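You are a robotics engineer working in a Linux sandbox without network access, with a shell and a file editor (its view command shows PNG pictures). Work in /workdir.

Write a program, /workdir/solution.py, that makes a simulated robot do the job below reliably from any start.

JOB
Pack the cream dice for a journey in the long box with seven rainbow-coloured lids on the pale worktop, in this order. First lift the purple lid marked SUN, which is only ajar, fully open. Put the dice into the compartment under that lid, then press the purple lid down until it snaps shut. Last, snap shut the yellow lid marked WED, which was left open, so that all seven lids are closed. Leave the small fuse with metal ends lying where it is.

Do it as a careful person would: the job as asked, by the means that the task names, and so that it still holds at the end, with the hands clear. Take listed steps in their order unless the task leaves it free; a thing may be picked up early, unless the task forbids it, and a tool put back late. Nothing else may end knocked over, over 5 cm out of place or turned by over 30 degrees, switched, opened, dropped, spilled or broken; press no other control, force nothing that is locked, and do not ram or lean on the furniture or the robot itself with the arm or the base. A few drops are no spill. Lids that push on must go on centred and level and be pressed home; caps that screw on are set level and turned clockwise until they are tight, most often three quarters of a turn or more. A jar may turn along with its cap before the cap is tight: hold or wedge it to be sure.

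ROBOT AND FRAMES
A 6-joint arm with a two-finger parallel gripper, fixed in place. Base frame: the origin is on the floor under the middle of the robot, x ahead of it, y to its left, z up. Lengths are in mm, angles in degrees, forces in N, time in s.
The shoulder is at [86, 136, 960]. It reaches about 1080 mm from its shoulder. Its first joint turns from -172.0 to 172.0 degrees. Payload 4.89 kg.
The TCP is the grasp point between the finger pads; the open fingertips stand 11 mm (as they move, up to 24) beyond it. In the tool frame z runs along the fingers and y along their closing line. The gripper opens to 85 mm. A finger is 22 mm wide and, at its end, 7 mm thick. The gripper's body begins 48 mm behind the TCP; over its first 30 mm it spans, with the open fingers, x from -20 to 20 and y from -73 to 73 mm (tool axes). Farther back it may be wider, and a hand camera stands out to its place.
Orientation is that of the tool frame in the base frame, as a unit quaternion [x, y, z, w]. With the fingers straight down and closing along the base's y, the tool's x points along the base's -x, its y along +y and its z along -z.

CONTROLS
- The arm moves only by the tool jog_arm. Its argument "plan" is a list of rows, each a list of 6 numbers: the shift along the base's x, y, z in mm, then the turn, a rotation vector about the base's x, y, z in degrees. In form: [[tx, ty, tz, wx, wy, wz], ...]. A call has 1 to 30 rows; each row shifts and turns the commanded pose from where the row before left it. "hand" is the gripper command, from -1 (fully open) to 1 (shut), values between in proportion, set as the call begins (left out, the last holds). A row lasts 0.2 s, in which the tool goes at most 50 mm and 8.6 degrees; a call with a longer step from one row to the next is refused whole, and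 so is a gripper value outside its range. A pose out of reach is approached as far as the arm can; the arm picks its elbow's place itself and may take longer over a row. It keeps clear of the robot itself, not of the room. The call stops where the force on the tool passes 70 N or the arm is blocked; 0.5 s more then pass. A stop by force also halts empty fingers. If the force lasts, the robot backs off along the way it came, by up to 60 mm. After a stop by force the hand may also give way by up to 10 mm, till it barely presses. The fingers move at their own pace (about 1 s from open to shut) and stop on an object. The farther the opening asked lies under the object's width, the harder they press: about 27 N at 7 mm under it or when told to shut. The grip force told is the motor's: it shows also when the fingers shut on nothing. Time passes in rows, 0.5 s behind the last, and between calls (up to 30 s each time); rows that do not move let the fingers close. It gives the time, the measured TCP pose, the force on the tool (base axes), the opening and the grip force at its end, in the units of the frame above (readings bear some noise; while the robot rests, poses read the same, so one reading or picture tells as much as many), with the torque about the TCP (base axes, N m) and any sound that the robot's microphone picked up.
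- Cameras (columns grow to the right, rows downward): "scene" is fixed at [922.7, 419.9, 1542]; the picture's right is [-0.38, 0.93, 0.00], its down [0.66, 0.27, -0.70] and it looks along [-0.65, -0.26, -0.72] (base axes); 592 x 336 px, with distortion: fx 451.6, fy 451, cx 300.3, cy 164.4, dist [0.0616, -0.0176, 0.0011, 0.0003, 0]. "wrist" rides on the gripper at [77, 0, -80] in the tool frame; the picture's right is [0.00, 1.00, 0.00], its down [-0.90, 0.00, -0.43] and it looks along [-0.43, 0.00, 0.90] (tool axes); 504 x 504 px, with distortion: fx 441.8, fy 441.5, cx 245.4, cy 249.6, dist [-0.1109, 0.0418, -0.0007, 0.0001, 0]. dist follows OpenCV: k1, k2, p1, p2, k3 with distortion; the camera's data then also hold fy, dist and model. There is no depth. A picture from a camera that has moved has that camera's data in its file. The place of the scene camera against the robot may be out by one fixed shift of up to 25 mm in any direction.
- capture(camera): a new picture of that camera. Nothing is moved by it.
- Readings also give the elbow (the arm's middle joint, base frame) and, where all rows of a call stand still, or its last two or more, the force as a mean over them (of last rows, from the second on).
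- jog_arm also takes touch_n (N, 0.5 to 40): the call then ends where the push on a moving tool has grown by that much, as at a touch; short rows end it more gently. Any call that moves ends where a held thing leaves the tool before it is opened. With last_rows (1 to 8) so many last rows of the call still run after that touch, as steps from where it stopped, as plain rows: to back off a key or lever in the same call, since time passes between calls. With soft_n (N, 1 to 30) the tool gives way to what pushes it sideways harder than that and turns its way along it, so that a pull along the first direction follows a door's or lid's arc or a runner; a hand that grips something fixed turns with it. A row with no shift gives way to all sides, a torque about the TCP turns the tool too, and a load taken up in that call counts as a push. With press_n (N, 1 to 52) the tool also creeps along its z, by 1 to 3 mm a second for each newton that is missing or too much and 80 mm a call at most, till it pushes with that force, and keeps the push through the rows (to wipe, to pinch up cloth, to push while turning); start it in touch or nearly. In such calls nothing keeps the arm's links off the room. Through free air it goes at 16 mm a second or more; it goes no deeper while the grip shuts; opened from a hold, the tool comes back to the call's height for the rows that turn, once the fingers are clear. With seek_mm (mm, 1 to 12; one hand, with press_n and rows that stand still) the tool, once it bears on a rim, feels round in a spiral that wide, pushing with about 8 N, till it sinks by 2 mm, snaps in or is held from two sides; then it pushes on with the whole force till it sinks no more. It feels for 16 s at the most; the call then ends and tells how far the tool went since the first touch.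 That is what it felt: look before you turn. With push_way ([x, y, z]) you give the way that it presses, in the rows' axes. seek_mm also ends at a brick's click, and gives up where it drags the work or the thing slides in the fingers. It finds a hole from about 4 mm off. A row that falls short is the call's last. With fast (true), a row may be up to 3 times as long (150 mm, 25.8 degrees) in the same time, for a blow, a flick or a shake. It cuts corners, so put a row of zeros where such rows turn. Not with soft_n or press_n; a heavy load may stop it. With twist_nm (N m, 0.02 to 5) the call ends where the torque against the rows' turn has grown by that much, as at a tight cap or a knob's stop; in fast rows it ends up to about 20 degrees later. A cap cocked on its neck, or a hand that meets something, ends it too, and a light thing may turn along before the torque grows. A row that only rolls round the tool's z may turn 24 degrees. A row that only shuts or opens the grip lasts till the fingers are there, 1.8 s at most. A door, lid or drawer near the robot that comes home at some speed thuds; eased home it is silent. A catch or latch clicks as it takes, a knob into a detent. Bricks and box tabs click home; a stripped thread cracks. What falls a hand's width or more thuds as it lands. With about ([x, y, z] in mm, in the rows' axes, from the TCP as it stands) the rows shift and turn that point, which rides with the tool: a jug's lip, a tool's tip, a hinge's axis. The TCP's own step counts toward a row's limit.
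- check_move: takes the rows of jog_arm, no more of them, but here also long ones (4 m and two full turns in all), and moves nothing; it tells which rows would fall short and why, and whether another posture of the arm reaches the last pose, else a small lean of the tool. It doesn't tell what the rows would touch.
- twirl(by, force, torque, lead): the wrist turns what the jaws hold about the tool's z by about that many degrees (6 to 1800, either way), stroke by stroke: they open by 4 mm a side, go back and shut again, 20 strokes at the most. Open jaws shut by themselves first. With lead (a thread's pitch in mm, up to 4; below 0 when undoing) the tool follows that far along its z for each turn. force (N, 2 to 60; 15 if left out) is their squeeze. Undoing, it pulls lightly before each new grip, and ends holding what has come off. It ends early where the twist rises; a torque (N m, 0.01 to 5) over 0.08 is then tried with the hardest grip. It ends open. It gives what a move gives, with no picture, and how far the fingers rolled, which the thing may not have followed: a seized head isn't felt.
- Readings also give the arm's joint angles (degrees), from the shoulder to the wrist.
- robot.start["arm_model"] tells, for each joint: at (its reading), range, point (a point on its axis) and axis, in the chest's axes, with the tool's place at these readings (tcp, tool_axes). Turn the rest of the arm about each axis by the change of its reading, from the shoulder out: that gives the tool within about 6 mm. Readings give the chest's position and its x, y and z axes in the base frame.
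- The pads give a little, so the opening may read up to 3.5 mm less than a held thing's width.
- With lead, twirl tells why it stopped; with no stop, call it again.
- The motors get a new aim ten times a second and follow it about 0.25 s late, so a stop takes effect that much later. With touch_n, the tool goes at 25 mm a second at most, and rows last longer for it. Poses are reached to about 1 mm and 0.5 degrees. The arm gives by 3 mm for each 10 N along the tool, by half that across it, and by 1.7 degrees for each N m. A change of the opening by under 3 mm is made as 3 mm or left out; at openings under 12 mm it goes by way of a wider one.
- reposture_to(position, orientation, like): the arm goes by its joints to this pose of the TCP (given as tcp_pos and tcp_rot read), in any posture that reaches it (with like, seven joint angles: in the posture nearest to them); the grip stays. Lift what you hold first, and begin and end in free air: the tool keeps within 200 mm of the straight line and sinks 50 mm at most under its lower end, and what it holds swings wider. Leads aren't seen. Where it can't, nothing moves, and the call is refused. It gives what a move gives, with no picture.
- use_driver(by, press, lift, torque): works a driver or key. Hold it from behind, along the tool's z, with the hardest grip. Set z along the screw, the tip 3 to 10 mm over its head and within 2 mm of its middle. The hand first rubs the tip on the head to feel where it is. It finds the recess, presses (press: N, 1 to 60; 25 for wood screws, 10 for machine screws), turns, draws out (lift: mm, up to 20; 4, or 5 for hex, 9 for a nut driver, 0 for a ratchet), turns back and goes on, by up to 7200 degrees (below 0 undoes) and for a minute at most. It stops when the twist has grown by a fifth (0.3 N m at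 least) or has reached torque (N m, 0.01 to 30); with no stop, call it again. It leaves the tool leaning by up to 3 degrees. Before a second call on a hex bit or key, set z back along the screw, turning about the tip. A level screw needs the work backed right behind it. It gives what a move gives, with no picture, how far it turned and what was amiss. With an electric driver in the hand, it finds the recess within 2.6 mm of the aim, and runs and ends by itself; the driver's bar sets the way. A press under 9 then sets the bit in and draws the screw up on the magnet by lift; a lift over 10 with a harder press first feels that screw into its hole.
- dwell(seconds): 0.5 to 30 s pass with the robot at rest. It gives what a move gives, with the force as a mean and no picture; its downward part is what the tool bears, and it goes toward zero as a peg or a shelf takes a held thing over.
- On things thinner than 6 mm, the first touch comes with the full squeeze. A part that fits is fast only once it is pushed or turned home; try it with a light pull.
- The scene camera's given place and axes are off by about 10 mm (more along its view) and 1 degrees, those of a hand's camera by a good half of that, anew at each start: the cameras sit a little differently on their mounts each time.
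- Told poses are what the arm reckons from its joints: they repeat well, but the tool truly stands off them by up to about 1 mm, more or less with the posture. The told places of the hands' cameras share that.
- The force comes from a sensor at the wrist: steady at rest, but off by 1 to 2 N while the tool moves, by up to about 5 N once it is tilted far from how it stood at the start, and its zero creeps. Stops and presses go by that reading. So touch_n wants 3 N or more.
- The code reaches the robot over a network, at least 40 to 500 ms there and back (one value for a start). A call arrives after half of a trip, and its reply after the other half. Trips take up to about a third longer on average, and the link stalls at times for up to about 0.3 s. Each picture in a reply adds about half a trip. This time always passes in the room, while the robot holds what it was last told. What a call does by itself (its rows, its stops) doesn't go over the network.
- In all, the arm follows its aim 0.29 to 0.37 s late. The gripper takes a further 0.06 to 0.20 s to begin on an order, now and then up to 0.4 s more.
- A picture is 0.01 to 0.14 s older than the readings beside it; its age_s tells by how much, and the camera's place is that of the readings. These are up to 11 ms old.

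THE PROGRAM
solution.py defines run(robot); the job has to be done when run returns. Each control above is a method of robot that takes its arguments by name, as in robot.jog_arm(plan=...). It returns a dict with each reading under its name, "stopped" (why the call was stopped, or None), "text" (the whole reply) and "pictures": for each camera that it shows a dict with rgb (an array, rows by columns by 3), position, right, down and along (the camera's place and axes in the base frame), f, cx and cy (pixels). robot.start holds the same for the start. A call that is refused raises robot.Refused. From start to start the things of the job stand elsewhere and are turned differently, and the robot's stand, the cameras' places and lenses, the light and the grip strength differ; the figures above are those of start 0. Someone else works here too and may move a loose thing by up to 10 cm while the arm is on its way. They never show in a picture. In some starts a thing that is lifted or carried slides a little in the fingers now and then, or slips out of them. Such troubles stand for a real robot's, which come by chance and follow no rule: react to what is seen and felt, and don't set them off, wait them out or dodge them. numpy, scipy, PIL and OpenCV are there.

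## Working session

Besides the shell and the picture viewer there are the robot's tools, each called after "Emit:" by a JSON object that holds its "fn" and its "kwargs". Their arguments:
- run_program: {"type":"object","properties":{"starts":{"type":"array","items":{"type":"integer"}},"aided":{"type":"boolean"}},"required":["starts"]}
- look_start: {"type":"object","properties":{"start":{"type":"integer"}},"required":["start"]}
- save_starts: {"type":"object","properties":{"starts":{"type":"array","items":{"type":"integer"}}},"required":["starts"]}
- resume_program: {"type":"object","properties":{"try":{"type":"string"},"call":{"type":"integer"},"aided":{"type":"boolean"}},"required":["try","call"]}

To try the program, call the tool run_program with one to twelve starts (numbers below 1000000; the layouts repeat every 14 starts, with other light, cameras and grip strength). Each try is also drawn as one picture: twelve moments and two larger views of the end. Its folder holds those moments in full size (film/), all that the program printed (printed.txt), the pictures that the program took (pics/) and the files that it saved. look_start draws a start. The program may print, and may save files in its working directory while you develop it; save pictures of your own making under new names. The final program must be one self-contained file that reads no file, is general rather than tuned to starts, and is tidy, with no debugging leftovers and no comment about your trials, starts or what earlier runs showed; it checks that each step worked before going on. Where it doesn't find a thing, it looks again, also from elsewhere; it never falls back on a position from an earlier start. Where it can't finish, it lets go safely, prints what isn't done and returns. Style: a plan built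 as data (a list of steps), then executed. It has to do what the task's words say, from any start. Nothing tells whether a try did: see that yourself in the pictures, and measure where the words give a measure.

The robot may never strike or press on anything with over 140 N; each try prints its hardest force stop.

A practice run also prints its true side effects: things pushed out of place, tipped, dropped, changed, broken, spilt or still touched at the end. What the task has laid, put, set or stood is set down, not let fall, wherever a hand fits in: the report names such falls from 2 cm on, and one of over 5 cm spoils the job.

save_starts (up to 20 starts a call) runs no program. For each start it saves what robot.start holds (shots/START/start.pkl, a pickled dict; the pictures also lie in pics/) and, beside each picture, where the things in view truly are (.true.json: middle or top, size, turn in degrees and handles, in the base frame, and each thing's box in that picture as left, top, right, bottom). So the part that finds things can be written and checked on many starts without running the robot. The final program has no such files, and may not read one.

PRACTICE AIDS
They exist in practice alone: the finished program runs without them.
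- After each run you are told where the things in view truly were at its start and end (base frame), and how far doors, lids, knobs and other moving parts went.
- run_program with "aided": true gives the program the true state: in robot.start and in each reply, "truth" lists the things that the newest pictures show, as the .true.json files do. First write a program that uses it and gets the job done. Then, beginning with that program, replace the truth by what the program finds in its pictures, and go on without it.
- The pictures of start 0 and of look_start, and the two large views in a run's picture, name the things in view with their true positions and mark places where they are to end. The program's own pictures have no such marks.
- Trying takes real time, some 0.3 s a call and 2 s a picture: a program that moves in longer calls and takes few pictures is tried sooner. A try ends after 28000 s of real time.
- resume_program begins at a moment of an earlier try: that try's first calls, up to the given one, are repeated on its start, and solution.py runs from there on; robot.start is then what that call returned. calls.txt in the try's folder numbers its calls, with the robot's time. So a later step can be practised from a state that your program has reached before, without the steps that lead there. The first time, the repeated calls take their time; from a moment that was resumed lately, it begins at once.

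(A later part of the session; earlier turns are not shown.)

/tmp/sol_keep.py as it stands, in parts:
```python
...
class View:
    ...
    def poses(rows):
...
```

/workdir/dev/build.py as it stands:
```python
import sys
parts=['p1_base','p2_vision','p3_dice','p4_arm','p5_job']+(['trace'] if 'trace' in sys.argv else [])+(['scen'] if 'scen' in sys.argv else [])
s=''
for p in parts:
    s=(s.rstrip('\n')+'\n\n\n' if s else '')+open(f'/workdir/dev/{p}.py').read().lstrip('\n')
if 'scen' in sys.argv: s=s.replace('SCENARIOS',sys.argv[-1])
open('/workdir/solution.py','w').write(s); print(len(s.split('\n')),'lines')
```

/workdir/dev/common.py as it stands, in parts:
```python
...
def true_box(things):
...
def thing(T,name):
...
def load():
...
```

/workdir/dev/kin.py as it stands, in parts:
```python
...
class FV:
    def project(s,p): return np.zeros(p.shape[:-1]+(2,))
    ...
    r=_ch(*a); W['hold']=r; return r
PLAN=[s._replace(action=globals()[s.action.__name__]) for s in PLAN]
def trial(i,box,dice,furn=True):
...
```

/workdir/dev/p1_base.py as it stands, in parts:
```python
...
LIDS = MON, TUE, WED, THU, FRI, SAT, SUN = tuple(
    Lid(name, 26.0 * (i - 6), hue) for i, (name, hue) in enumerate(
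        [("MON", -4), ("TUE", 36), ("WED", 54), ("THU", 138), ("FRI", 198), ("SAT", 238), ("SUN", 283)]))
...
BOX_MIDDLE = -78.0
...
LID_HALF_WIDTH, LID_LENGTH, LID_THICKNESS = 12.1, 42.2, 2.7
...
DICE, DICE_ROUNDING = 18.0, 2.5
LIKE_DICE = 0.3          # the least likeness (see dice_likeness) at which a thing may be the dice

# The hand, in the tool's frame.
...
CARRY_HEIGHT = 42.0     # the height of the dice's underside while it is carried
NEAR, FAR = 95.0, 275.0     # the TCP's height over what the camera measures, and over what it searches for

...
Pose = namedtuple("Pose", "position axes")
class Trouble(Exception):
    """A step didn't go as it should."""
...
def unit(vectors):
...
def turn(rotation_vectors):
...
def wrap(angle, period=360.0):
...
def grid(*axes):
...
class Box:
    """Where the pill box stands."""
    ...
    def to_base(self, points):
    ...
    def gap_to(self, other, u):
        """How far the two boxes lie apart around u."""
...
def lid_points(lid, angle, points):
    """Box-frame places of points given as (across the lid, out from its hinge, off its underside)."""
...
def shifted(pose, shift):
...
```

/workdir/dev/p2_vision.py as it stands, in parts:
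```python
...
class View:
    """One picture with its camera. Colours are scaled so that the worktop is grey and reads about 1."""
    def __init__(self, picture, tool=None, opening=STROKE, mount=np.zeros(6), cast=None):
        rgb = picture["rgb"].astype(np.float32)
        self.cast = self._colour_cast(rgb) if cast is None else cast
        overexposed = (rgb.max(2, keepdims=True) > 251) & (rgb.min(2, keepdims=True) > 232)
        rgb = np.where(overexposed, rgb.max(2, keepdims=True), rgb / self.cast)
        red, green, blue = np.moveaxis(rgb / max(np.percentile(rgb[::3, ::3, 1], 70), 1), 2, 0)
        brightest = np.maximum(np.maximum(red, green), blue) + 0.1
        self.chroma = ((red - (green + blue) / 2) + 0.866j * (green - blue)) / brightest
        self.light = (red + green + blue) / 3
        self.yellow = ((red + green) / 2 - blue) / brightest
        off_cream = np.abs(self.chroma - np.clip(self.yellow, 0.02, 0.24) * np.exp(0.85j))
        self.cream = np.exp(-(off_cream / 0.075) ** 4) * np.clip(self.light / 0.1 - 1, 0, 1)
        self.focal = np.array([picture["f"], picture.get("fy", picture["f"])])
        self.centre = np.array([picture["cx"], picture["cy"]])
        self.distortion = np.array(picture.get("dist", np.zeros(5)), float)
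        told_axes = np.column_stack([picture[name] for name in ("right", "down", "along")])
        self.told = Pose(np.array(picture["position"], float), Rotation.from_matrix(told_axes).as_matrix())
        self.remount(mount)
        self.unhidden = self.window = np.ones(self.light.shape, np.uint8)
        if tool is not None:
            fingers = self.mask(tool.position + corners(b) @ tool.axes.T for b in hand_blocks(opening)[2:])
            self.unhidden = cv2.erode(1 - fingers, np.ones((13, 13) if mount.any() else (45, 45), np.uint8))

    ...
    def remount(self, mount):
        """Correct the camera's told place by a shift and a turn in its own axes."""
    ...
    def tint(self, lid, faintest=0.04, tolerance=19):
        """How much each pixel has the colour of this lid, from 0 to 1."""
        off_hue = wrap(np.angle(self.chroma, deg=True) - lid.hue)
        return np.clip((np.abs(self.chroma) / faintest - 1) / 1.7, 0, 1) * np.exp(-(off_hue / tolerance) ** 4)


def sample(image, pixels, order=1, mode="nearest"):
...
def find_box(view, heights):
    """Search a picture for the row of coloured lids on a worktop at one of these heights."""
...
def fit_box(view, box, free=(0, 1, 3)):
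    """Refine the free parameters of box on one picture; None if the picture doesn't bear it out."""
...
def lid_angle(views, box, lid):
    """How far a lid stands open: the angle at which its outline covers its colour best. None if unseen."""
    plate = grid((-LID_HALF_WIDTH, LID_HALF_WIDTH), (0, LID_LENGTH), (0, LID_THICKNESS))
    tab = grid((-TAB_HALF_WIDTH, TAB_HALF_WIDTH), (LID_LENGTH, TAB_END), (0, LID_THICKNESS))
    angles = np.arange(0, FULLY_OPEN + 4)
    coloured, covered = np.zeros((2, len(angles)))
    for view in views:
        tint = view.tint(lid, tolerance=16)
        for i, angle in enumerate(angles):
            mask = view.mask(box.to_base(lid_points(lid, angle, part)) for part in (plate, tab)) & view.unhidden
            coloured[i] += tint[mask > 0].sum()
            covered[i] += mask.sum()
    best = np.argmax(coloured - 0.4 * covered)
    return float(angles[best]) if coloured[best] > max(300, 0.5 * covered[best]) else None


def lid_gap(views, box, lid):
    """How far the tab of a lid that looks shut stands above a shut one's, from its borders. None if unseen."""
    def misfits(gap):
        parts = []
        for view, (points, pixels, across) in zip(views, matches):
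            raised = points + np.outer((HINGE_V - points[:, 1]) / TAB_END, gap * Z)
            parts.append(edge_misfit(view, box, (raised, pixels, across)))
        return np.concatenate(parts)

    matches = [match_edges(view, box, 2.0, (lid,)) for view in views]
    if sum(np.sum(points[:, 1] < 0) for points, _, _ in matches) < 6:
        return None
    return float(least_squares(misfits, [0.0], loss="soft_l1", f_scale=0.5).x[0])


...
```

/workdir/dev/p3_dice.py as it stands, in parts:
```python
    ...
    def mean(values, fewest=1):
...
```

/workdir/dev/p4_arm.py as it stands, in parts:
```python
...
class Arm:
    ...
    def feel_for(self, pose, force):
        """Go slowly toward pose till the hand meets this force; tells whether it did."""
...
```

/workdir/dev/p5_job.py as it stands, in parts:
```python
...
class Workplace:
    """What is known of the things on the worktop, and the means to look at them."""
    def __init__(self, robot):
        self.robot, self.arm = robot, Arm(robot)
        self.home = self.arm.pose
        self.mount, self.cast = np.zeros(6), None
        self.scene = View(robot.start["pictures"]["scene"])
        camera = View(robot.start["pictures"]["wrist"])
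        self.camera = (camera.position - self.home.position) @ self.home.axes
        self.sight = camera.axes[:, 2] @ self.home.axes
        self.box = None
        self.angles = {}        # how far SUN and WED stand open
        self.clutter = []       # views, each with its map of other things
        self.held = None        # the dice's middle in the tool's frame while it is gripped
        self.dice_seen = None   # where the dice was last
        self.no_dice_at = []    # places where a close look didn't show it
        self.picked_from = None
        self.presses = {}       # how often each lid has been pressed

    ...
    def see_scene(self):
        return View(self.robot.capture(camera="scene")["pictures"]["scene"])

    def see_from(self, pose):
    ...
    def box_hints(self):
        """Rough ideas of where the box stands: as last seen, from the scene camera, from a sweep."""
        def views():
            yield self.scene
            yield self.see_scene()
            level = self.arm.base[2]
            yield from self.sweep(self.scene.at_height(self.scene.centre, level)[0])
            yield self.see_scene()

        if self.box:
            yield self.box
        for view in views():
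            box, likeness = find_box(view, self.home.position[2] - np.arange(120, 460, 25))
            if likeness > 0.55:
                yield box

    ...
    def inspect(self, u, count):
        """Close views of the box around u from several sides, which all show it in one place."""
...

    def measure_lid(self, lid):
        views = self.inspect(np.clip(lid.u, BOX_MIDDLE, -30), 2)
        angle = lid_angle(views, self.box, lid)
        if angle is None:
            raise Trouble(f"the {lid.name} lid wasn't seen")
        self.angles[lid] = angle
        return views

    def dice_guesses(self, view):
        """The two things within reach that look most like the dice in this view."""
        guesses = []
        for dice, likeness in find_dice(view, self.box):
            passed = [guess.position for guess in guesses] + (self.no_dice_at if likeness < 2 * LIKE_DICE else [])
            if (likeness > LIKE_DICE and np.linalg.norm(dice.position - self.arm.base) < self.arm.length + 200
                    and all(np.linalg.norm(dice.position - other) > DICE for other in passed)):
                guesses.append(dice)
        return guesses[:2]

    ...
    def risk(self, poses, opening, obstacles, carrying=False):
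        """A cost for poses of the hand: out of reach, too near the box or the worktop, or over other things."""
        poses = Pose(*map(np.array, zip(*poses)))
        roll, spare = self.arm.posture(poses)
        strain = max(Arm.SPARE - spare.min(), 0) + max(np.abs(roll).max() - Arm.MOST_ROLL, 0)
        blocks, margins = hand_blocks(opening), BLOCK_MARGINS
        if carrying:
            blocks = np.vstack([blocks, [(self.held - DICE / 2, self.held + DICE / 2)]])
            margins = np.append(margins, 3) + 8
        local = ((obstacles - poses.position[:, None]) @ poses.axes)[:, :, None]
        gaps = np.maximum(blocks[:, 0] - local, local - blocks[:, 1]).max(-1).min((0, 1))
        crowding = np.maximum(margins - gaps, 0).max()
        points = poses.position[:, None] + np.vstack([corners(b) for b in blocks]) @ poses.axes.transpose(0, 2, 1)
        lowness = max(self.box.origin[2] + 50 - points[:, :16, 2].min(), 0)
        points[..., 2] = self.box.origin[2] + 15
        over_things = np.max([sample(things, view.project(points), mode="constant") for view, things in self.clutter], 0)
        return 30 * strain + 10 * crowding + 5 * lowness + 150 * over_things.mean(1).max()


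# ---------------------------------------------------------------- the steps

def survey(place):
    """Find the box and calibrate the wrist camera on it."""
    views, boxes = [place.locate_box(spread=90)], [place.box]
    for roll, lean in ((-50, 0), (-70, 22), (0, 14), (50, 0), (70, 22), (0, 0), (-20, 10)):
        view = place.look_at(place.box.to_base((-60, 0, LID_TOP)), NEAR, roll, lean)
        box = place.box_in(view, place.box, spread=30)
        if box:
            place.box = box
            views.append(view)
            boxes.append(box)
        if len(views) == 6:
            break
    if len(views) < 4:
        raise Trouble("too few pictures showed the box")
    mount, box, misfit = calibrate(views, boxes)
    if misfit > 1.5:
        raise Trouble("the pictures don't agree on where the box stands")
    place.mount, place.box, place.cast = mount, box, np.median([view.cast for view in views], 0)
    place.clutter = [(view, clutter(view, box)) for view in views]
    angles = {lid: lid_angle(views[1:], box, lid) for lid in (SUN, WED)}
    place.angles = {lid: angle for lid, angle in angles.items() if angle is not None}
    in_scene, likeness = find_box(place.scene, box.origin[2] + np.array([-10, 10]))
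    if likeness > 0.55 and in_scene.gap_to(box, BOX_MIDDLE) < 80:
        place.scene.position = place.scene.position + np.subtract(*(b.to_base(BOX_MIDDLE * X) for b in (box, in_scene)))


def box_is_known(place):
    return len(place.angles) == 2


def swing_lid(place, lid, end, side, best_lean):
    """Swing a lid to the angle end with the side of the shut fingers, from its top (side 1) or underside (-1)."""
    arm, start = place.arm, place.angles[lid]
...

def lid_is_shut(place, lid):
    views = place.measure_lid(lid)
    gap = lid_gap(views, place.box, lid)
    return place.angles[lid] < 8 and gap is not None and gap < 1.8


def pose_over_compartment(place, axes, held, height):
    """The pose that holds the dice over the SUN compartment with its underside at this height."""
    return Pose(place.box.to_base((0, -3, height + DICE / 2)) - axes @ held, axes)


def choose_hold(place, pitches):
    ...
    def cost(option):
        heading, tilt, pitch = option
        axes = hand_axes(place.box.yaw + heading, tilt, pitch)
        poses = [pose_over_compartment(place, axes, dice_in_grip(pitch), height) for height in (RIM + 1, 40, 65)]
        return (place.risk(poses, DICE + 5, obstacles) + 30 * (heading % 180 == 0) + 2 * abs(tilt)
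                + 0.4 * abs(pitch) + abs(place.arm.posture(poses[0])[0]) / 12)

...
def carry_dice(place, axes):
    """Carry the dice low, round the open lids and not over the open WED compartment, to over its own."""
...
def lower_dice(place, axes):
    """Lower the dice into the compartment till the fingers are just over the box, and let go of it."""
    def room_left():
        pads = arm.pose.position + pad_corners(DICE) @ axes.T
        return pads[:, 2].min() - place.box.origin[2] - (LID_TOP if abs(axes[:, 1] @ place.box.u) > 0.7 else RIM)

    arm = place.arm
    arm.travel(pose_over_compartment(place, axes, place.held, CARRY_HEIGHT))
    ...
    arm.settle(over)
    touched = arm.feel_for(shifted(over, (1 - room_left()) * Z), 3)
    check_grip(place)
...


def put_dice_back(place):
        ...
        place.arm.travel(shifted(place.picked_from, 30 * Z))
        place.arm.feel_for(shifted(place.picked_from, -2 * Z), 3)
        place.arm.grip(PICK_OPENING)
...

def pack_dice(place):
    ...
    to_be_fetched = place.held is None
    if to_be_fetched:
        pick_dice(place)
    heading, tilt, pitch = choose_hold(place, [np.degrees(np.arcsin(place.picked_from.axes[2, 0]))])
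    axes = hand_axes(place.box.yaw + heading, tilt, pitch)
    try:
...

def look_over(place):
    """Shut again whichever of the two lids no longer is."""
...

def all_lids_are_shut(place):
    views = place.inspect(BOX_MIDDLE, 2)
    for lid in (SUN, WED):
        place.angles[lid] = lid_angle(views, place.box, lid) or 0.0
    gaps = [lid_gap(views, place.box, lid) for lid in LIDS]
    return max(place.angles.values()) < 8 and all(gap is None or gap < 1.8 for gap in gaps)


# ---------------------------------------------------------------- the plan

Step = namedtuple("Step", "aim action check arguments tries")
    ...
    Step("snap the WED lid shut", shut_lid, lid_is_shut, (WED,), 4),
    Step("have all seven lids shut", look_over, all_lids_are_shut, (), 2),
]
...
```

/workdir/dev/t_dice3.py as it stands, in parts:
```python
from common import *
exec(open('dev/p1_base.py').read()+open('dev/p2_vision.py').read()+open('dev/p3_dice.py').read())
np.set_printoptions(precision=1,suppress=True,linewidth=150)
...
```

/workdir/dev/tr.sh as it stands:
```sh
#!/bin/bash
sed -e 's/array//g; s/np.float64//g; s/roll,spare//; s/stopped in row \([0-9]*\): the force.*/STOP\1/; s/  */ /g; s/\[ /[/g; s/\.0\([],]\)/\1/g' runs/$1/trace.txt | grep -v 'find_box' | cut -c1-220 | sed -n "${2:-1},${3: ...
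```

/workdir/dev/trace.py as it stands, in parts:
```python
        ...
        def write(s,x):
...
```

View /tmp/m.png

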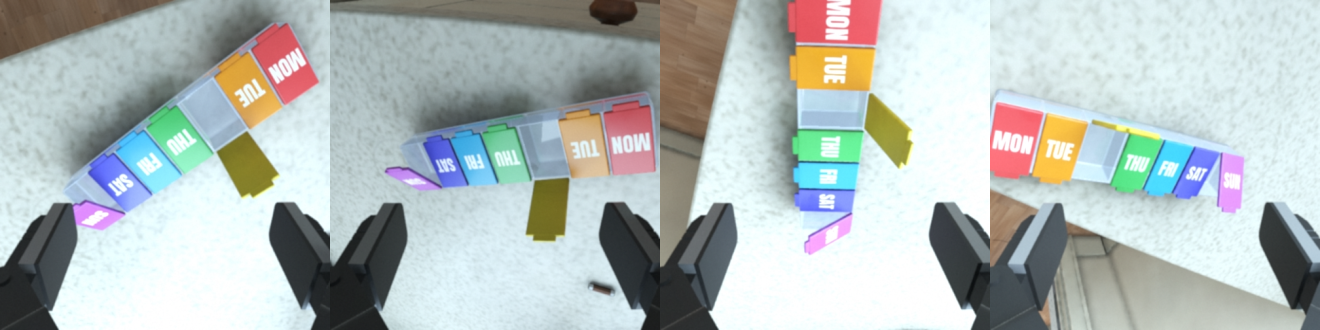

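```bash
cd /workdir && cat > dev/t16.py <<'E'
from common import *
exec(load())
np.set_printoptions(precision=2, suppress=True, linewidth=170)
plate = grid((-LID_HALF_WIDTH, LID_HALF_WIDTH), (0, LID_LENGTH), (0, LID_THICKNESS))
for d in sorted(glob.glob('/workdir/runs/01[1-9]_start*')):
    L=pickle.load(open(d+'/log.pkl','rb')); m=next((l for l in L if l['mount'].any()),None)
    out={}
    for l in L:
        for lid,n in((SUN,'Sunday'),(WED,'Wednesday')):
            t=thing(l['truth'] or [],f'morning pill box {n} lid')
            if not t or l['w']<80 or l['pose'][0][2]>1100: continue
            v=View(l['pic'],Pose(*l['pose']),l['w'],m['mount'],m['cast']); b=Box(*true_box(l['truth']))
            mask=cv2.erode(v.mask([b.to_base(lid_points(lid,t['now'],plate))]),np.ones((7,7),np.uint8))&v.unhidden
            if mask.sum()<200: continue
            c=v.chroma[mask>0]; c=c[abs(c)>np.percentile(abs(c),50)]
            out.setdefault((lid.name[0],int(round(t['now']/35))),[]).append((np.median(wrap(np.angle(c,deg=True)-lid.hue)),v.tint(lid,tolerance=16)[mask>0].mean()))
    print(d[-11:],' '.join(f"{k[0]}{k[1]}:h{np.min(x,0)[0]:.0f}..{np.max(x,0)[0]:.0f},c{np.min(x,0)[1]:.2f}" for k,x in sorted(out.items())))
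E
python3 dev/t16.py
```

```text
/011_start0 S0:h-0..3,c0.87 S1:h-3..2,c0.81 S4:h2..2,c1.00 W0:h2..2,c0.89 W3:h-3..2,c0.90
011_start11 S0:h2..3,c0.85 S1:h2..2,c0.86 S4:h-0..2,c1.00 W0:h-0..2,c0.83 W3:h-3..-2,c0.99
/011_start8 S0:h1..7,c0.72 S1:h0..2,c0.84 S4:h0..0,c0.96 W0:h2..2,c0.86 W3:h-2..2,c0.93
012_start10 S0:h1..2,c0.86 S1:h-3..4,c0.72 S4:h0..1,c0.98 W0:h2..2,c0.87 W3:h-3..2,c0.54
012_start12 S0:h1..2,c0.80 S1:h-3..5,c0.77 S4:h-1..-1,c1.00 W0:h2..2,c0.86 W3:h-3..2,c0.91
012_start13 S0:h1..2,c0.85 S1:h1..2,c0.84 S4:h-0..-0,c1.00 W0:h1..2,c0.83 W3:h-2..-0,c0.99
/012_start3 S0:h2..2,c0.88 S1:h0..2,c0.88 S4:h2..2,c1.00 W0:h1..2,c0.85 W3:h0..1,c1.00
/012_start5 S0:h1..2,c0.88 S1:h0..1,c0.87 S4:h1..2,c1.00 W0:h0..2,c0.85 W3:h0..1,c1.00
/012_start9 S0:h-0..1,c0.86 S1:h0..2,c0.88 S4:h-0..0,c1.00 W0:h0..2,c0.84 W3:h-3..-2,c1.00
/013_start1 S0:h1..2,c0.85 S1:h-0..1,c0.87 S4:h-0..0,c1.00 W0:h2..2,c0.86 W3:h1..2,c1.00
/013_start2 S0:h1..2,c0.88 S1:h1..2,c0.87 S4:h2..3,c1.00 W0:h0..2,c0.81 W3:h-1..0,c0.98
/013_start4 S1:h0..42,c0.00 W3:h-3..1,c0.99
/013_start6 S0:h1..2,c0.87 S1:h1..3,c0.80 S4:h2..3,c1.00 W0:h2..2,c0.84 W3:h-4..1,c0.98
/013_start7 S0:h2..2,c0.83 S1:h1..4,c0.79 S4:h0..1,c1.00 W0:h1..2,c0.85 W3:h-2..0,c0.99
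```

```bash
cd /workdir && python3 - <<'E'
p='dev/p2_vision.py'; s=open(p).read()
s=s.replace("""        overexposed = (rgb.max(2, keepdims=True) > 251) & (rgb.min(2, keepdims=True) > 232)
        rgb = np.where(overexposed, rgb.max(2, keepdims=True), rgb / self.cast)
""","""        self.overexposed = rgb.max(2) > 250
        burnt_out = (rgb > 250) | (self.overexposed & (rgb.min(2) > 232))[..., None]
        rgb = np.where(burnt_out, (rgb / self.cast).max(2, keepdims=True), rgb / self.cast)
""")
s=s.replace("""        off_hue = wrap(np.angle(self.chroma, deg=True) - lid.hue)
        return np.clip((np.abs(self.chroma) / faintest - 1) / 1.7, 0, 1) * np.exp(-(off_hue / tolerance) ** 4)
""","""        off_hue = wrap(np.angle(self.chroma, deg=True) - lid.hue) / (tolerance + 10 * self.overexposed)
        return np.clip((np.abs(self.chroma) / faintest - 1) / 1.7, 0, 1) * np.exp(-off_hue ** 4)
""")
a=s.index("    coloured, covered = np.zeros((2, len(angles)))"); b=s.index("def lid_gap(")
s=s[:a]+'''    fits = []
    for view in views:
        gain = (view.tint(lid, tolerance=16) - 0.4) * view.unhidden
        fit = [gain[view.mask(box.to_base(lid_points(lid, angle, part)) for part in (plate, tab)) > 0].sum()
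               for angle in angles]
        if max(fit) > 100:
            fits.append(fit)
    return float(angles[np.argmax(np.sum(fits, 0))]) if fits and np.sum(fits, 0).max() > 300 else None


'''+s[b:]
open(p,'w').write(s)
p='dev/p5_job.py'; s=open(p).read()
a=s.index("    def measure_lid("); b=s.index("    def dice_guesses(")
s=s[:a]+'''    def measure_lid(self, lid):
        """Note how far a lid stands open, looking from more sides if need be; gives the views."""
        for count in (2, 5):
            views = self.inspect(np.clip(lid.u, BOX_MIDDLE, -30), count)
            angle = lid_angle(views, self.box, lid)
            if angle is not None:
                self.angles[lid] = angle
                return views
        raise Trouble(f"the {lid.name} lid wasn't seen")

'''+s[b:]
s=s.replace("""    angles = {lid: lid_angle(views[1:], box, lid) for lid in (SUN, WED)}
    place.angles = {lid: angle for lid, angle in angles.items() if angle is not None}
    in_scene""","""    in_scene""")
s=s.replace("""for b in (box, in_scene)))

""","""for b in (box, in_scene)))
    for lid in (SUN, WED):
        angle = lid_angle(views[1:], box, lid)
        if angle is None:
            place.measure_lid(lid)
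        else:
            place.angles[lid] = angle

""")
open(p,'w').write(s)
E
cat > dev/t17.py <<'E'
from common import *
exec(load())
errs={}
for d in sorted(glob.glob('/workdir/runs/01[1-9]_start*'))[int(sys.argv[1])::2]:
    L=pickle.load(open(d+'/log.pkl','rb')); m=next((l for l in L if l['mount'].any()),None)
    for k,l in enumerate(L):
        if l['w']<80 or l['pose'][0][2]>1100 or not l['truth']: continue
        v=View(l['pic'],Pose(*l['pose']),l['w'],m['mount'],m['cast']); b0=Box(*true_box(l['truth'])); b0.origin[2]=m['box'][2]; b=fit_box(v,b0)
        if b is None: print(d[-11:],k,'nobox'); continue
        for lid,n in((SUN,'Sunday'),(WED,'Wednesday')):
            t=thing(l['truth'],f'morning pill box {n} lid')
            if not t: continue
            a=lid_angle([v],b,lid); errs.setdefault((lid.name,int(round(t['now']/35))),[]).append(np.nan if a is None else a-t['now'])
            if a is not None and abs(a-t['now'])>5 or 'start4' in d and k<6 and lid is SUN: print(d[-11:],k,lid.name,t['now'],a)
for k,e in sorted(errs.items()): print(k,len(e),'none',np.isnan(e).sum(),np.nanpercentile(e,[0,50,100]))
E
python3 dev/t17.py 0 > /tmp/a.txt & python3 dev/t17.py 1; wait; cat /tmp/a.txt
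```

```text
/013_start4 1 SUN 35.0 37.0
/013_start4 2 SUN 35.0 35.0
/013_start4 3 SUN 35.0 35.0
/013_start4 4 SUN 35.0 None
/013_start4 5 SUN 35.0 36.0
('SUN', 0) 36 none 0 [0. 1. 3.]
('SUN', 1) 50 none 1 [0. 0. 2.]
('SUN', 4) 32 none 0 [-3. -2.  1.]
('WED', 0) 24 none 0 [0. 0. 1.]
('WED', 3) 94 none 0 [-3.1 -1.   0. ]
/011_start8 4 SUN 35.0 29.0
('SUN', 0) 40 none 0 [0. 1. 3.]
('SUN', 1) 36 none 0 [-6.  0.  2.]
('SUN', 4) 32 none 0 [-4. -2.  0.]
('WED', 0) 28 none 0 [0. 0. 1.]
('WED', 3) 80 none 0 [-3.1 -1.   1. ]
```

```bash
cd /workdir && grep -h choose_hold runs/013_start{1,2,6,7}/trace.txt | tr -s ' ' | tr '\n' ';'; echo; dev/tr.sh 013_start2 | grep -A22 SCENARIO | sed 's/lean [0-9]* //' | cut -c1-190; python3 dev/t15.py 1
```

```text
 choose_hold [270. 0. 6.]; choose_hold [270. 0. 6.]; choose_hold [270. 0. 6.3]; choose_hold [270. 0. 6.]; choose_hold [270. 0. 5.7]; choose_hold [270. 0. 24.]; choose_hold [270. 0. 24.]; choose_hold [270. 0. 18.]; choose_hold [270. 0. 17.7]; choose_hold [90. 0. -6.]; choose_hold [90. 0. -6.1]; choose_hold [90. 0. -6.]; choose_hold [90. 0. -5.9]; choose_hold [90. 0. -6.]; choose_hold [90. 0. -6.]; choose_hold [90. 0. -6.3]; choose_hold [270. 0. 12.]; choose_hold [270. 0. 11.9];
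SCENARIO (-30, -40, 8, 30)
Trouble: scenario.
 pic 15 t=94.8 [589.8 368.6 1030.7] [-40.1 200.4] boxerr [-1.6 -4.4 -0.2 -1.3] dice ([562, 349, 919], ([-31.3, -43.9, 9. ]), None) [125, 110]
 pic 16 t=98.7 [589.9 379.1 1030.6] [40.5 195.8] boxerr [-1.3 0.4 -0.2 0.3] dice ([562, 349, 919], ([-31.3, -43.9, 9. ]), None) [125, 110]
 lid_angle ('SUN', 124.0)
 fit_dice [627.8 345.8 927.5] 62 0.0
 pic 17 t=103.2 [478.4 320.6 1184.9] [0.1 196.6] boxerr [-1.3 0.2 -0.2 0.2] dice ([562, 349, 919], ([-31.3, -43.9, 9. ]), None) [125, 110]
 find_dice [(([561.4, 349.8, 918.8]), 0.97), (([561.4, 349.6, 918.8]), 0.97), (([553.7, 336.3, 918.8]), 0.24)]
 pic 18 t=106.5 [532. 260.7 1194.2] [-57.6 180.1] boxerr [-1.3 0.2 -0.2 0.2] dice ([562, 349, 919], ([-31.3, -43.9, 9. ]), None) [125, 110]
 fit_dice [561.6 349.2 918.8] 71 0.94
 choose_hold [270. 0. 18.]
 pic 19 t=111.1 [562.1 349.6 1018. ] [-31.7 165.2] boxerr [-1.3 0.2 -0.2 0.2] dice ([562, 349, 919], ([-31.3, -43.9, 9. ]), None) [125, 110]
 fit_dice [561.6 349.2 918.8] 68 1.14
 pic 20 t=114.5 [562.2 350.5 965.1] [-28.4 185.5] boxerr [-1.3 0.2 -0.2 0.2] dice ([562, 349, 919], ([-31.3, -43.9, 9. ]), None) [125, 110]
 fit_dice [561.4 349.7 918.8] 70 1.28
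 pic 21 t=116.5 [562.2 350.8 942.1] [-30.5 197.7] boxerr [-1.3 0.2 -0.2 0.2] dice ([562, 349, 919], ([-31.3, -43.9, 9. ]), None) [125, 110]
 fit_dice [561. 349.5 918.8] 69 1.38
 choose_hold [270. 0. 17.7]
 pic 22 t=123.8 [613.9 351.7 985.8] [-15.7 133.5] boxerr [-1.3 0.2 -0.2 0.2] dice ([613, 350, 962], ([0.2, -3.8, 52. ]), ([-5.5, -0.6, 23.2])) [125, 110]
 pic 23 t=125.3 [613.7 352.7 974.4] [-16.4 138.7] boxerr [-1.6 0.6 -0.2 0.4] dice ([612, 351, 951], ([-1.2, -3.9, 41. ]), ([-4.7, -0.3, 23. ])) [125, 110]
 move 6 touch 3 [614.1 353.2 961.5] err [0. 0.1 -0.3] F [0.8, -0.1, 1.5] w 18.0 []
 pic 24 t=135.6 [593.4 371.7 1030.8] [-40.6 195.2] boxerr [-1.5 0.7 -0.2 0.3] dice ([622, 357, 923], ([0.5, 7.6, 13. ]), None) [125, 110]
 pic 25 t=139.7 [590. 378.3 1030.6] [40.3 195.4] boxerr [-1.3 0.4 -0.2 0.3] dice ([622, 357, 923], ([0.5, 7.6, 13. ]), None) [125, 110]
wrist 93 true, nopip, false
[[0.34 0.58 0.81 0.92 1.05 1.12]
 [0.2  0.4  0.52 0.58 0.65 0.7 ]
 [0.1  0.14 0.17 0.2  0.3  0.46]]
scene 54 true, nopip, false
[[0.   0.13 0.61 0.73 0.94 1.17]
 [0.19 0.27 0.41 0.53 0.68 0.74]
 [0.19 0.21 0.25 0.34 0.44 0.86]]
close nopip [0.39 0.45 0.65 0.84] 50
seat nopip [0.   0.01 0.84 0.92] 37
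```

```bash
cd /workdir && python3 - <<'E'
p='dev/p5_job.py'; s=open(p).read()
old=s[s.index("        over_things = np.max("):s.index("# ---------------------------------------------------------------- the steps")]
new='''        over_things = np.max([sample(things, view.project(points), mode="constant") for view, things in self.clutter], 0)
        outward = unit((poses.position - self.arm.base) * (1, 1, 0))
        # What shows on the robot's side of the hand is mostly the floor, beyond the worktop's edge.
        over_things *= np.sum((points - poses.position[:, None]) * outward[:, None], -1) > -30
        return 30 * strain + 10 * crowding + 5 * lowness + 150 * over_things.mean(1).max()


'''
s=s.replace(old,new)
s=s.replace('''30 * (heading % 180 == 0) + 2 * abs(tilt)
                + 0.4 * abs(pitch)''','''80 * (heading % 180 == 0) + 4 * abs(tilt)
                + 1.2 * abs(pitch)''')
open(p,'w').write(s)
E
(python3 dev/kin.py lay | sed "s/'lid@look': [34],* *//" > /tmp/a.txt &) ; python3 dev/kin.py rand 4 | sed "s/'lid@look': [34],* *//; s/'ground': [78],* *//" | cut -c1-150; sleep 4; cut -c1-100 /tmp/a.txt | tail -4; dev/tr.sh 013_start6 | grep -B3 -A16 SCENARIO | sed 's/lean [0-9]* //; s/boxerr \[[^]]*\]//' | cut -c1-170
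```

```text
0 True 52 hold [270.   0.  -0.] {}  (array([589., 316., 910., 340.]), array([ 139., -168.]))
1 True 53 hold [270.   0.  -0.] {}  (array([689., 338., 910., 219.]), array([  55., -130.]))
2 True 52 hold [270.   0.  -0.] {}  (array([617., 355., 910., 314.]), array([103.,  -9.]))
3 True 52 hold [90.  0. -0.] {}  (array([597., 602., 910., 155.]), array([135., 172.]))
4 True 53 hold [90.  0. -0.] {}  (array([652., 462., 910.,  64.]), array([  8., 177.]))
5 True 53 hold [270.   0.  -0.] {}  (array([662., 473., 910., 240.]), array([121.,  33.]))
6 True 52 hold [90.  0. -0.] {}  (array([634., 431., 910.,  96.]), array([-102., -113.]))
7 True 53 hold [270.   0.  -0.] {}  (array([572., 307., 910., 249.]), array([-238.,  -16.]))
8 True 54 hold [90.  0.  0.] {}  (array([625., 527., 910., 130.]), array([-224.,  185.]))
9 True 52 hold [270.   0.   0.] {}  (array([598., 550., 910., 318.]), array([  25., -183.]))
10 True 52 hold [270.   0.  -0.] {}  (array([756., 411., 910., 329.]), array([ 64., -90.]))
11 True 54 hold [ 90.   0. -12.] {}  (array([670., 671., 910., 135.]), array([-90., 182.]))
12 True 53 hold [270.   0.  -0.] {}  (array([777., 435., 910., 325.]), array([-278.,  -43.]))
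13 True 53 hold [270.   0.   0.] {}  (array([781., 356., 910., 316.]), array([-218., -169.]))
10 True 53 hold [90.  0.  0.] {}  
11 True 54 hold [270.   0. -30.] {'ground': 7}  
12 True 54 hold [ 90.   0. -12.] {'ground': 8}  
13 True 54 hold [270.   0.   0.] {}  
 fit_dice [571.7 464.6 918.4] 75 0.76
 choose_hold [90. 0. -5.9]
 move 35 touch 3 [662.6 398.5 949.2] err [0.4 0.2 -0.6] F [-0.1, -0.5, -0.2] w 18.0 []
SCENARIO (-52, 38, 8, 0)
Trouble: scenario.
 pic 22 t=144.0 [687. 356.1 1029.7] [-40.5 133.4] boxerr None dice None [None, None]
 pic 23 t=148.0 [681.7 365.2 1029.6] [40.5 133.6] boxerr None dice None [None, None]
 lid_angle ('SUN', 124.0)
 fit_dice [728.9 373.3 921.4] 9 0.0
 pic 24 t=152.9 [576.9 362.3 1184. ] [0.2 121.2] boxerr None dice None [None, None]
 find_dice [(([662.1, 397.8, 918.4]), 0.59), (([661.8, 397.7, 918.4]), 0.57), (([620.7, 321.3, 941.9]), 0.18)]
 pic 25 t=156.4 [635.1 307.7 1193.8] [-56.4 98.4] boxerr None dice None [None, None]
 fit_dice [661.9 397.6 918.4] 11 0.62
 choose_hold [90. 0. -6.]
 pic 26 t=162.6 [661. 397.8 1016.5] [12.2 164.6] boxerr None dice None [None, None]
 fit_dice [662.1 397.5 918.4] 8 0.65
 pic 27 t=166.1 [660.9 396.7 963.7] [15. 187.9]  dice ([715, 457, 919], ([11.3, 89. , 9. ]), None) [125, 111.9]
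 fit_dice [667. 391.7 918.4] 12 0.13
Trouble: the dice isn't where it was.
 pic 28 t=170.6 [684.9 355.5 1029.8] [-40.3 134.2]  dice ([715, 457, 919], ([11.3, 89. , 9. ]), None) [125, 111.9]
```

```bash
cd /workdir && python3 - <<'E'
p='dev/p5_job.py'; s=open(p).read()
s=s.replace("""        self.scene = View(robot.start["pictures"]["scene"])
""","""        self.scene = View(robot.start["pictures"]["scene"])
        self.scene_mount = np.zeros(6)
""")
s=s.replace("""        return View(self.robot.capture(camera="scene")["pictures"]["scene"])
""","""        return View(self.robot.capture(camera="scene")["pictures"]["scene"], mount=self.scene_mount)
""")
old=s[s.index("    if likeness > 0.55 and in_scene.gap_to(box, BOX_MIDDLE) < 80:"):s.index("    for lid in (SUN, WED):\n        angle = lid_angle(views[1:]")]
s=s.replace(old,'''    if likeness > LIKE_BOX and in_scene.gap_to(box, BOX_MIDDLE) < 80:
        shift = box.to_base(BOX_MIDDLE * X) - in_scene.to_base(BOX_MIDDLE * X)
        place.scene_mount[:3] += shift @ place.scene.told.axes
        place.scene.remount(place.scene_mount)
''')
s=s.replace("            if likeness > 0.55:\n                yield box","            if likeness > LIKE_BOX:\n                yield box")
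s=s.replace('''    def measure_lid(self''','''    def check_box_from_afar(self):
        """Where the scene camera shows the box, it must stand about where it stood."""
        box, likeness = find_box(self.see_scene(), self.box.origin[2:])
        if self.scene_mount.any() and likeness > LIKE_BOX and box.gap_to(self.box, BOX_MIDDLE) > 15:
            raise Trouble("the box isn't where it was")

    def measure_lid(self''')
s=s.replace("""        if to_be_fetched:
            carry_dice(place, axes)
""","""        if to_be_fetched:
            place.check_box_from_afar()
            carry_dice(place, axes)
""")
s=s.replace("touched = arm.feel_for(shifted(over, (1 - room_left()) * Z), 3)","touched = arm.feel_for(shifted(over, (1 - room_left()) * Z), LIGHT_TOUCH)")
s=s.replace("place.arm.feel_for(shifted(place.picked_from, -2 * Z), 3)","place.arm.feel_for(shifted(place.picked_from, -2 * Z), LIGHT_TOUCH)")
s=s.replace("touch=4","touch=LIGHT_TOUCH")
old=s[s.index("def lid_is_shut("):s.index("def pose_over_compartment")]
s=s.replace(old,'''def lid_is_shut(place, lid):
    views = place.measure_lid(lid)
    return place.angles[lid] < 6 and lid_gap(views, place.box, lid) < MOST_GAP


''')
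old=s[s.index("def look_over("):s.index("# ---------------------------------------------------------------- the plan")]
s=s.replace(old,'''def all_lids_are_shut(place):
    views = place.inspect(BOX_MIDDLE, 3)
    return all(lid_gap(views, place.box, lid) < MOST_GAP for lid in LIDS)


''')
s=s.replace('Step("have all seven lids shut", look_over, all_lids_are_shut, (), 2)','Step("see that all seven lids are shut", Workplace.rise, all_lids_are_shut, (), 2)')
open(p,'w').write(s)
p='dev/p2_vision.py'; s=open(p).read()
s=s.replace('''    """How far the tab of a lid that looks shut stands above a shut one's, from its borders. None if unseen."""''','''    """How far a lid's tab stands above a shut one's; infinite if its borders aren't near a shut one's."""''')
s=s.replace("""for points, _, _ in matches) < 6:
        return None
""","""for points, _, _ in matches) < 6:
        return np.inf
""")
open(p,'w').write(s)
p='dev/p1_base.py'; s=open(p).read()
s=s.replace("LIKE_DICE = 0.3          # the least likeness (see dice_likeness) at which a thing may be the dice\n","")
s=s.replace("""NEAR, FAR = 95.0""","""LIGHT_TOUCH = 4.0       # the force (N) at which a careful move ends
MOST_GAP = 2.2          # how far the tab of a shut lid may seem to stand up
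LIKE_BOX, LIKE_DICE = 0.55, 0.3     # the least likeness at which a thing may be the box, or the dice
NEAR, FAR = 95.0""")
open(p,'w').write(s)
E
sed -i 's/^def find_box.*/def find_box(*a): return None,0\nWorkplace.see_scene=lambda s:FV()/; s/PLAN=\[s._replace(action=globals()\[s.action.__name__\])/PLAN=[s._replace(action=globals().get(s.action.__name__,s.action))/' dev/kin.py
cat > dev/scen.py <<'E'

# ==== development scenarios (not part of the final program): the belief about the box is spoilt once before each step
_done=set()
def _spoil(place,key,d):
    if key not in _done:
        _done.add(key); b=place.box; m=b.to_base((-78,0,0))+(d[0],d[1],0); y=b.yaw+d[2]
        place.box=Box(*(m+turn(Z*y)@X*78),y); print('SCENARIO',key,d)
_SC=SCENARIOS
_sw=swing_lid
def swing_lid(place,lid,end,side,best_lean):
    _spoil(place,(lid.name,side),_SC[len(_done)%len(_SC)]); return _sw(place,lid,end,side,best_lean)
_pk=pick_dice
def pick_dice(place):
    _pk(place); _spoil(place,'pick',_SC[len(_done)%len(_SC)])
E
python3 dev/build.py trace scen "[(-60,-50,15),(30,-60,-20),(-9,-6,3),(-80,20,0)]"
```

```text
1232 lines
```

Emit:
{"fn": "run_program", "kwargs": {"starts": [4,16,27], "aided": true}}

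```text
start 4: the program ran to its end; ended at 246 s after 119 calls; force stops 0; side effects: none; picture: runs/014_start4/film.png
truly, at the start (base frame, mm): morning pill box Sunday lid middle [689.0, 424.0, 947.0], turned to 35.0 degrees (shut 0.0, open 125.0); wooden dice middle [404.0, 558.0, 919.0], turned 137.0 degrees; pill box top [690.0, 421.0, 912.0], turned 22.0 degrees; morning pill box Wednesday lid middle [583.0, 409.0, 954.0], turned to 110.0 degrees (shut 0.0, open 125.0); morning pill box Monday lid middle [546.0, 362.0, 934.0], turned to -0.0 degrees (shut 0.0, open 125.0); washing-up sponge middle [370.0, 620.0, 926.0]; morning pill box Tuesday lid middle [570.0, 372.0, 934.0], turned to -0.0 degrees (shut 0.0, open 125.0); thirteen amp fuse middle [520.0, 530.0, 913.0], turned -90.0 degrees; washing-up liquid middle [345.0, 730.0, 1022.0], turned -90.0 degrees; morning pill box Thursday lid middle [618.0, 391.0, 934.0], turned to -0.0 degrees (shut 0.0, open 125.0); morning pill box middle [618.0, 392.0, 921.0], turned 22.0 degrees; morning pill box Friday lid middle [643.0, 401.0, 934.0], turned to -0.0 degrees (shut 0.0, open 125.0)
truly, at the end (base frame, mm): morning pill box Sunday lid middle [690.0, 422.0, 934.0], turned to -0.0 degrees (shut 0.0, open 125.0); pill box top [690.0, 422.0, 912.0], turned 22.0 degrees; morning pill box Wednesday lid middle [594.0, 382.0, 934.0], turned to -0.0 degrees (shut 0.0, open 125.0); morning pill box Tuesday lid middle [570.0, 372.0, 934.0], turned to -0.0 degrees (shut 0.0, open 125.0); morning pill box Thursday lid middle [618.0, 392.0, 934.0], turned to -0.0 degrees (shut 0.0, open 125.0); morning pill box Monday lid middle [546.0, 362.0, 934.0], turned to -0.0 degrees (shut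 0.0, open 125.0); morning pill box Friday lid middle [642.0, 402.0, 934.0], turned to -0.0 degrees (shut 0.0, open 125.0); morning pill box Saturday lid middle [666.0, 412.0, 934.0], turned to -0.0 degrees (shut 0.0, open 125.0); morning pill box middle [618.0, 393.0, 921.0], turned 22.0 degrees; thirteen amp fuse middle [520.0, 530.0, 913.0], turned -90.0 degrees; filter jug middle [520.0, 722.0, 985.0], turned -90.0 degrees; washing-up sponge middle [370.0, 620.0, 926.0]
truly, parts that move: morning pill box Sunday lid turns from 0 (shut) to 125 (open) degrees: 35 at the start, -0 to 125 on the way, -0 at the end; morning pill box Wednesday lid turns from 0 (shut) to 125 (open) degrees: 110 at the start, -0 to 110.1 on the way, -0 at the end; morning pill box Monday lid turns from 0 (shut) to 125 (open) degrees: -0 at the start, -0 to -0 on the way, -0 at the end; morning pill box Tuesday lid turns from 0 (shut) to 125 (open) degrees: -0 at the start, -0 to -0 on the way, -0 at the end; morning pill box Thursday lid turns from 0 (shut) to 125 (open) degrees: -0 at the start, -0 to -0 on the way, -0 at the end; morning pill box Friday lid turns from 0 (shut) to 125 (open) degrees: -0 at the start, -0 to -0 on the way, -0 at the end; morning pill box Saturday lid turns from 0 (shut) to 125 (open) degrees: -0 at the start, -0 to -0 on the way, -0 at the end; kitchen drawer unit top drawer slides from 0 (shut) to 500 (open) mm: 0 at the start, 0 to 0 on the way, 0 at the end
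Trouble: the box isn't where it was.
Trouble: the box isn't where it was.
Trouble: the box isn't where it was.
Trouble: the box isn't where it was.
Trouble: the box isn't where it was.

start 16: the program ran to its end; ended at 248 s after 140 calls; force stops 0; side effects: none; picture: runs/014_start16/film.png
truly, at the start (base frame, mm): morning pill box Sunday lid middle [613.0, 351.0, 947.0], turned to 35.0 degrees (shut 0.0, open 125.0); wooden dice middle [329.0, 460.0, 919.0], turned -58.0 degrees; pill box top [610.0, 349.0, 912.0], turned -53.0 degrees; morning pill box Wednesday lid middle [571.0, 449.0, 954.0], turned to 110.0 degrees (shut 0.0, open 125.0); morning pill box Saturday lid middle [594.0, 369.0, 934.0], turned to -0.0 degrees (shut 0.0, open 125.0); morning pill box Friday lid middle [578.0, 390.0, 934.0], turned to -0.0 degrees (shut 0.0, open 125.0); morning pill box Thursday lid middle [562.0, 410.0, 934.0], turned to -0.0 degrees (shut 0.0, open 125.0); morning pill box Tuesday lid middle [531.0, 452.0, 934.0], turned to -0.0 degrees (shut 0.0, open 125.0); morning pill box middle [563.0, 411.0, 921.0], turned -53.0 degrees; morning pill box Monday lid middle [515.0, 472.0, 934.0], turned to -0.0 degrees (shut 0.0, open 125.0)
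truly, at the end (base frame, mm): morning pill box Sunday lid middle [611.0, 349.0, 934.0], turned to -0.0 degrees (shut 0.0, open 125.0); wooden dice middle [607.0, 346.0, 923.0], turned -53.0 degrees; pill box top [611.0, 349.0, 912.0], turned -52.0 degrees; morning pill box Wednesday lid middle [547.0, 431.0, 934.0], turned to -0.0 degrees (shut 0.0, open 125.0); morning pill box Thursday lid middle [563.0, 411.0, 934.0], turned to -0.0 degrees (shut 0.0, open 125.0); morning pill box Friday lid middle [579.0, 390.0, 934.0], turned to -0.0 degrees (shut 0.0, open 125.0); morning pill box Tuesday lid middle [531.0, 452.0, 934.0], turned to -0.0 degrees (shut 0.0, open 125.0); morning pill box Saturday lid middle [595.0, 369.0, 934.0], turned to -0.0 degrees (shut 0.0, open 125.0); morning pill box Monday lid middle [515.0, 472.0, 934.0], turned to -0.0 degrees (shut 0.0, open 125.0); morning pill box middle [564.0, 411.0, 921.0], turned -52.0 degrees; thirteen amp fuse middle [470.0, 530.0, 913.0], turned -90.0 degrees; filter jug funnel middle [470.0, 750.0, 1065.0], turned -90.0 degrees; filter jug middle [470.0, 722.0, 985.0], turned -90.0 degrees; washing-up sponge middle [320.0, 620.0, 926.0]
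truly, parts that move: morning pill box Sunday lid turns from 0 (shut) to 125 (open) degrees: 35 at the start, -0 to 125 on the way, -0 at the end; morning pill box Wednesday lid turns from 0 (shut) to 125 (open) degrees: 110 at the start, -0 to 110.1 on the way, -0 at the end; morning pill box Saturday lid turns from 0 (shut) to 125 (open) degrees: -0 at the start, -0 to -0 on the way, -0 at the end; morning pill box Friday lid turns from 0 (shut) to 125 (open) degrees: -0 at the start, -0 to -0 on the way, -0 at the end; morning pill box Thursday lid turns from 0 (shut) to 125 (open) degrees: -0 at the start, -0 to -0 on the way, -0 at the end; morning pill box Tuesday lid turns from 0 (shut) to 125 (open) degrees: -0 at the start, -0 to -0 on the way, -0 at the end; morning pill box Monday lid turns from 0 (shut) to 125 (open) degrees: -0 at the start, -0 to -0 on the way, -0 at the end; kitchen drawer unit top drawer slides from 0 (shut) to 500 (open) mm: 0 at the start, 0 to 0 on the way, 0 at the end
Trouble: the box isn't where it was.
Trouble: the dice isn't where it was.
Trouble: the box isn't where it was.
Trouble: a move ended early (stopped in row 8: the force on the tool changed by as much as was asked; the commanded pose now lies on the row's line, as far along as the tool got).
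Trouble: the box isn't where it was.
Trouble: the box isn't where it was.

start 27: the program ran to its end; ended at 204 s after 120 calls; force stops 0; side effects: none; picture: runs/014_start27/film.png
truly, at the start (base frame, mm): morning pill box Sunday lid middle [798.0, 384.0, 947.0], turned to 35.0 degrees (shut 0.0, open 125.0); wooden dice middle [659.0, 511.0, 919.0], turned 35.0 degrees; pill box top [797.0, 381.0, 912.0], turned -23.0 degrees; morning pill box Wednesday lid middle [712.0, 448.0, 954.0], turned to 110.0 degrees (shut 0.0, open 125.0); washing-up sponge middle [370.0, 620.0, 926.0]; thirteen amp fuse middle [520.0, 530.0, 913.0], turned -90.0 degrees; morning pill box Monday lid middle [653.0, 440.0, 934.0], turned to -0.0 degrees (shut 0.0, open 125.0)
truly, at the end (base frame, mm): morning pill box Sunday lid middle [798.0, 382.0, 934.0], turned to -0.0 degrees (shut 0.0, open 125.0); pill box top [798.0, 383.0, 912.0], turned -22.0 degrees; morning pill box Wednesday lid middle [701.0, 421.0, 934.0], turned to -0.0 degrees (shut 0.0, open 125.0); morning pill box Thursday lid middle [725.0, 411.0, 934.0], turned to -0.0 degrees (shut 0.0, open 125.0); morning pill box Tuesday lid middle [677.0, 430.0, 934.0], turned to -0.0 degrees (shut 0.0, open 125.0); morning pill box Friday lid middle [750.0, 401.0, 934.0], turned to -0.0 degrees (shut 0.0, open 125.0); morning pill box Monday lid middle [653.0, 440.0, 934.0], turned to -0.0 degrees (shut 0.0, open 125.0); morning pill box Saturday lid middle [774.0, 392.0, 934.0], turned to -0.0 degrees (shut 0.0, open 125.0); morning pill box middle [726.0, 412.0, 921.0], turned -22.0 degrees; thirteen amp fuse middle [520.0, 530.0, 913.0], turned -90.0 degrees; filter jug funnel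 middle [520.0, 750.0, 1065.0], turned -90.0 degrees
truly, parts that move: morning pill box Sunday lid turns from 0 (shut) to 125 (open) degrees: 35 at the start, -0 to 125 on the way, -0 at the end; morning pill box Wednesday lid turns from 0 (shut) to 125 (open) degrees: 110 at the start, -0 to 110.1 on the way, -0 at the end; morning pill box Monday lid turns from 0 (shut) to 125 (open) degrees: -0 at the start, -0 to -0 on the way, -0 at the end; morning pill box Tuesday lid turns from 0 (shut) to 125 (open) degrees: -0 at the start, -0 to -0 on the way, -0 at the end; morning pill box Thursday lid turns from 0 (shut) to 125 (open) degrees: -0 at the start, -0 to -0 on the way, -0 at the end; morning pill box Friday lid turns from 0 (shut) to 125 (open) degrees: -0 at the start, -0 to -0 on the way, -0 at the end; morning pill box Saturday lid turns from 0 (shut) to 125 (open) degrees: -0 at the start, -0 to -0 on the way, -0 at the end; kitchen drawer unit top drawer slides from 0 (shut) to 500 (open) mm: 0 at the start, 0 to 0 on the way, 0 at the end
Trouble: the box isn't where it was.
Trouble: the box isn't where it was.
Trouble: the box isn't where it was.
Trouble: the box isn't where it was.
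```

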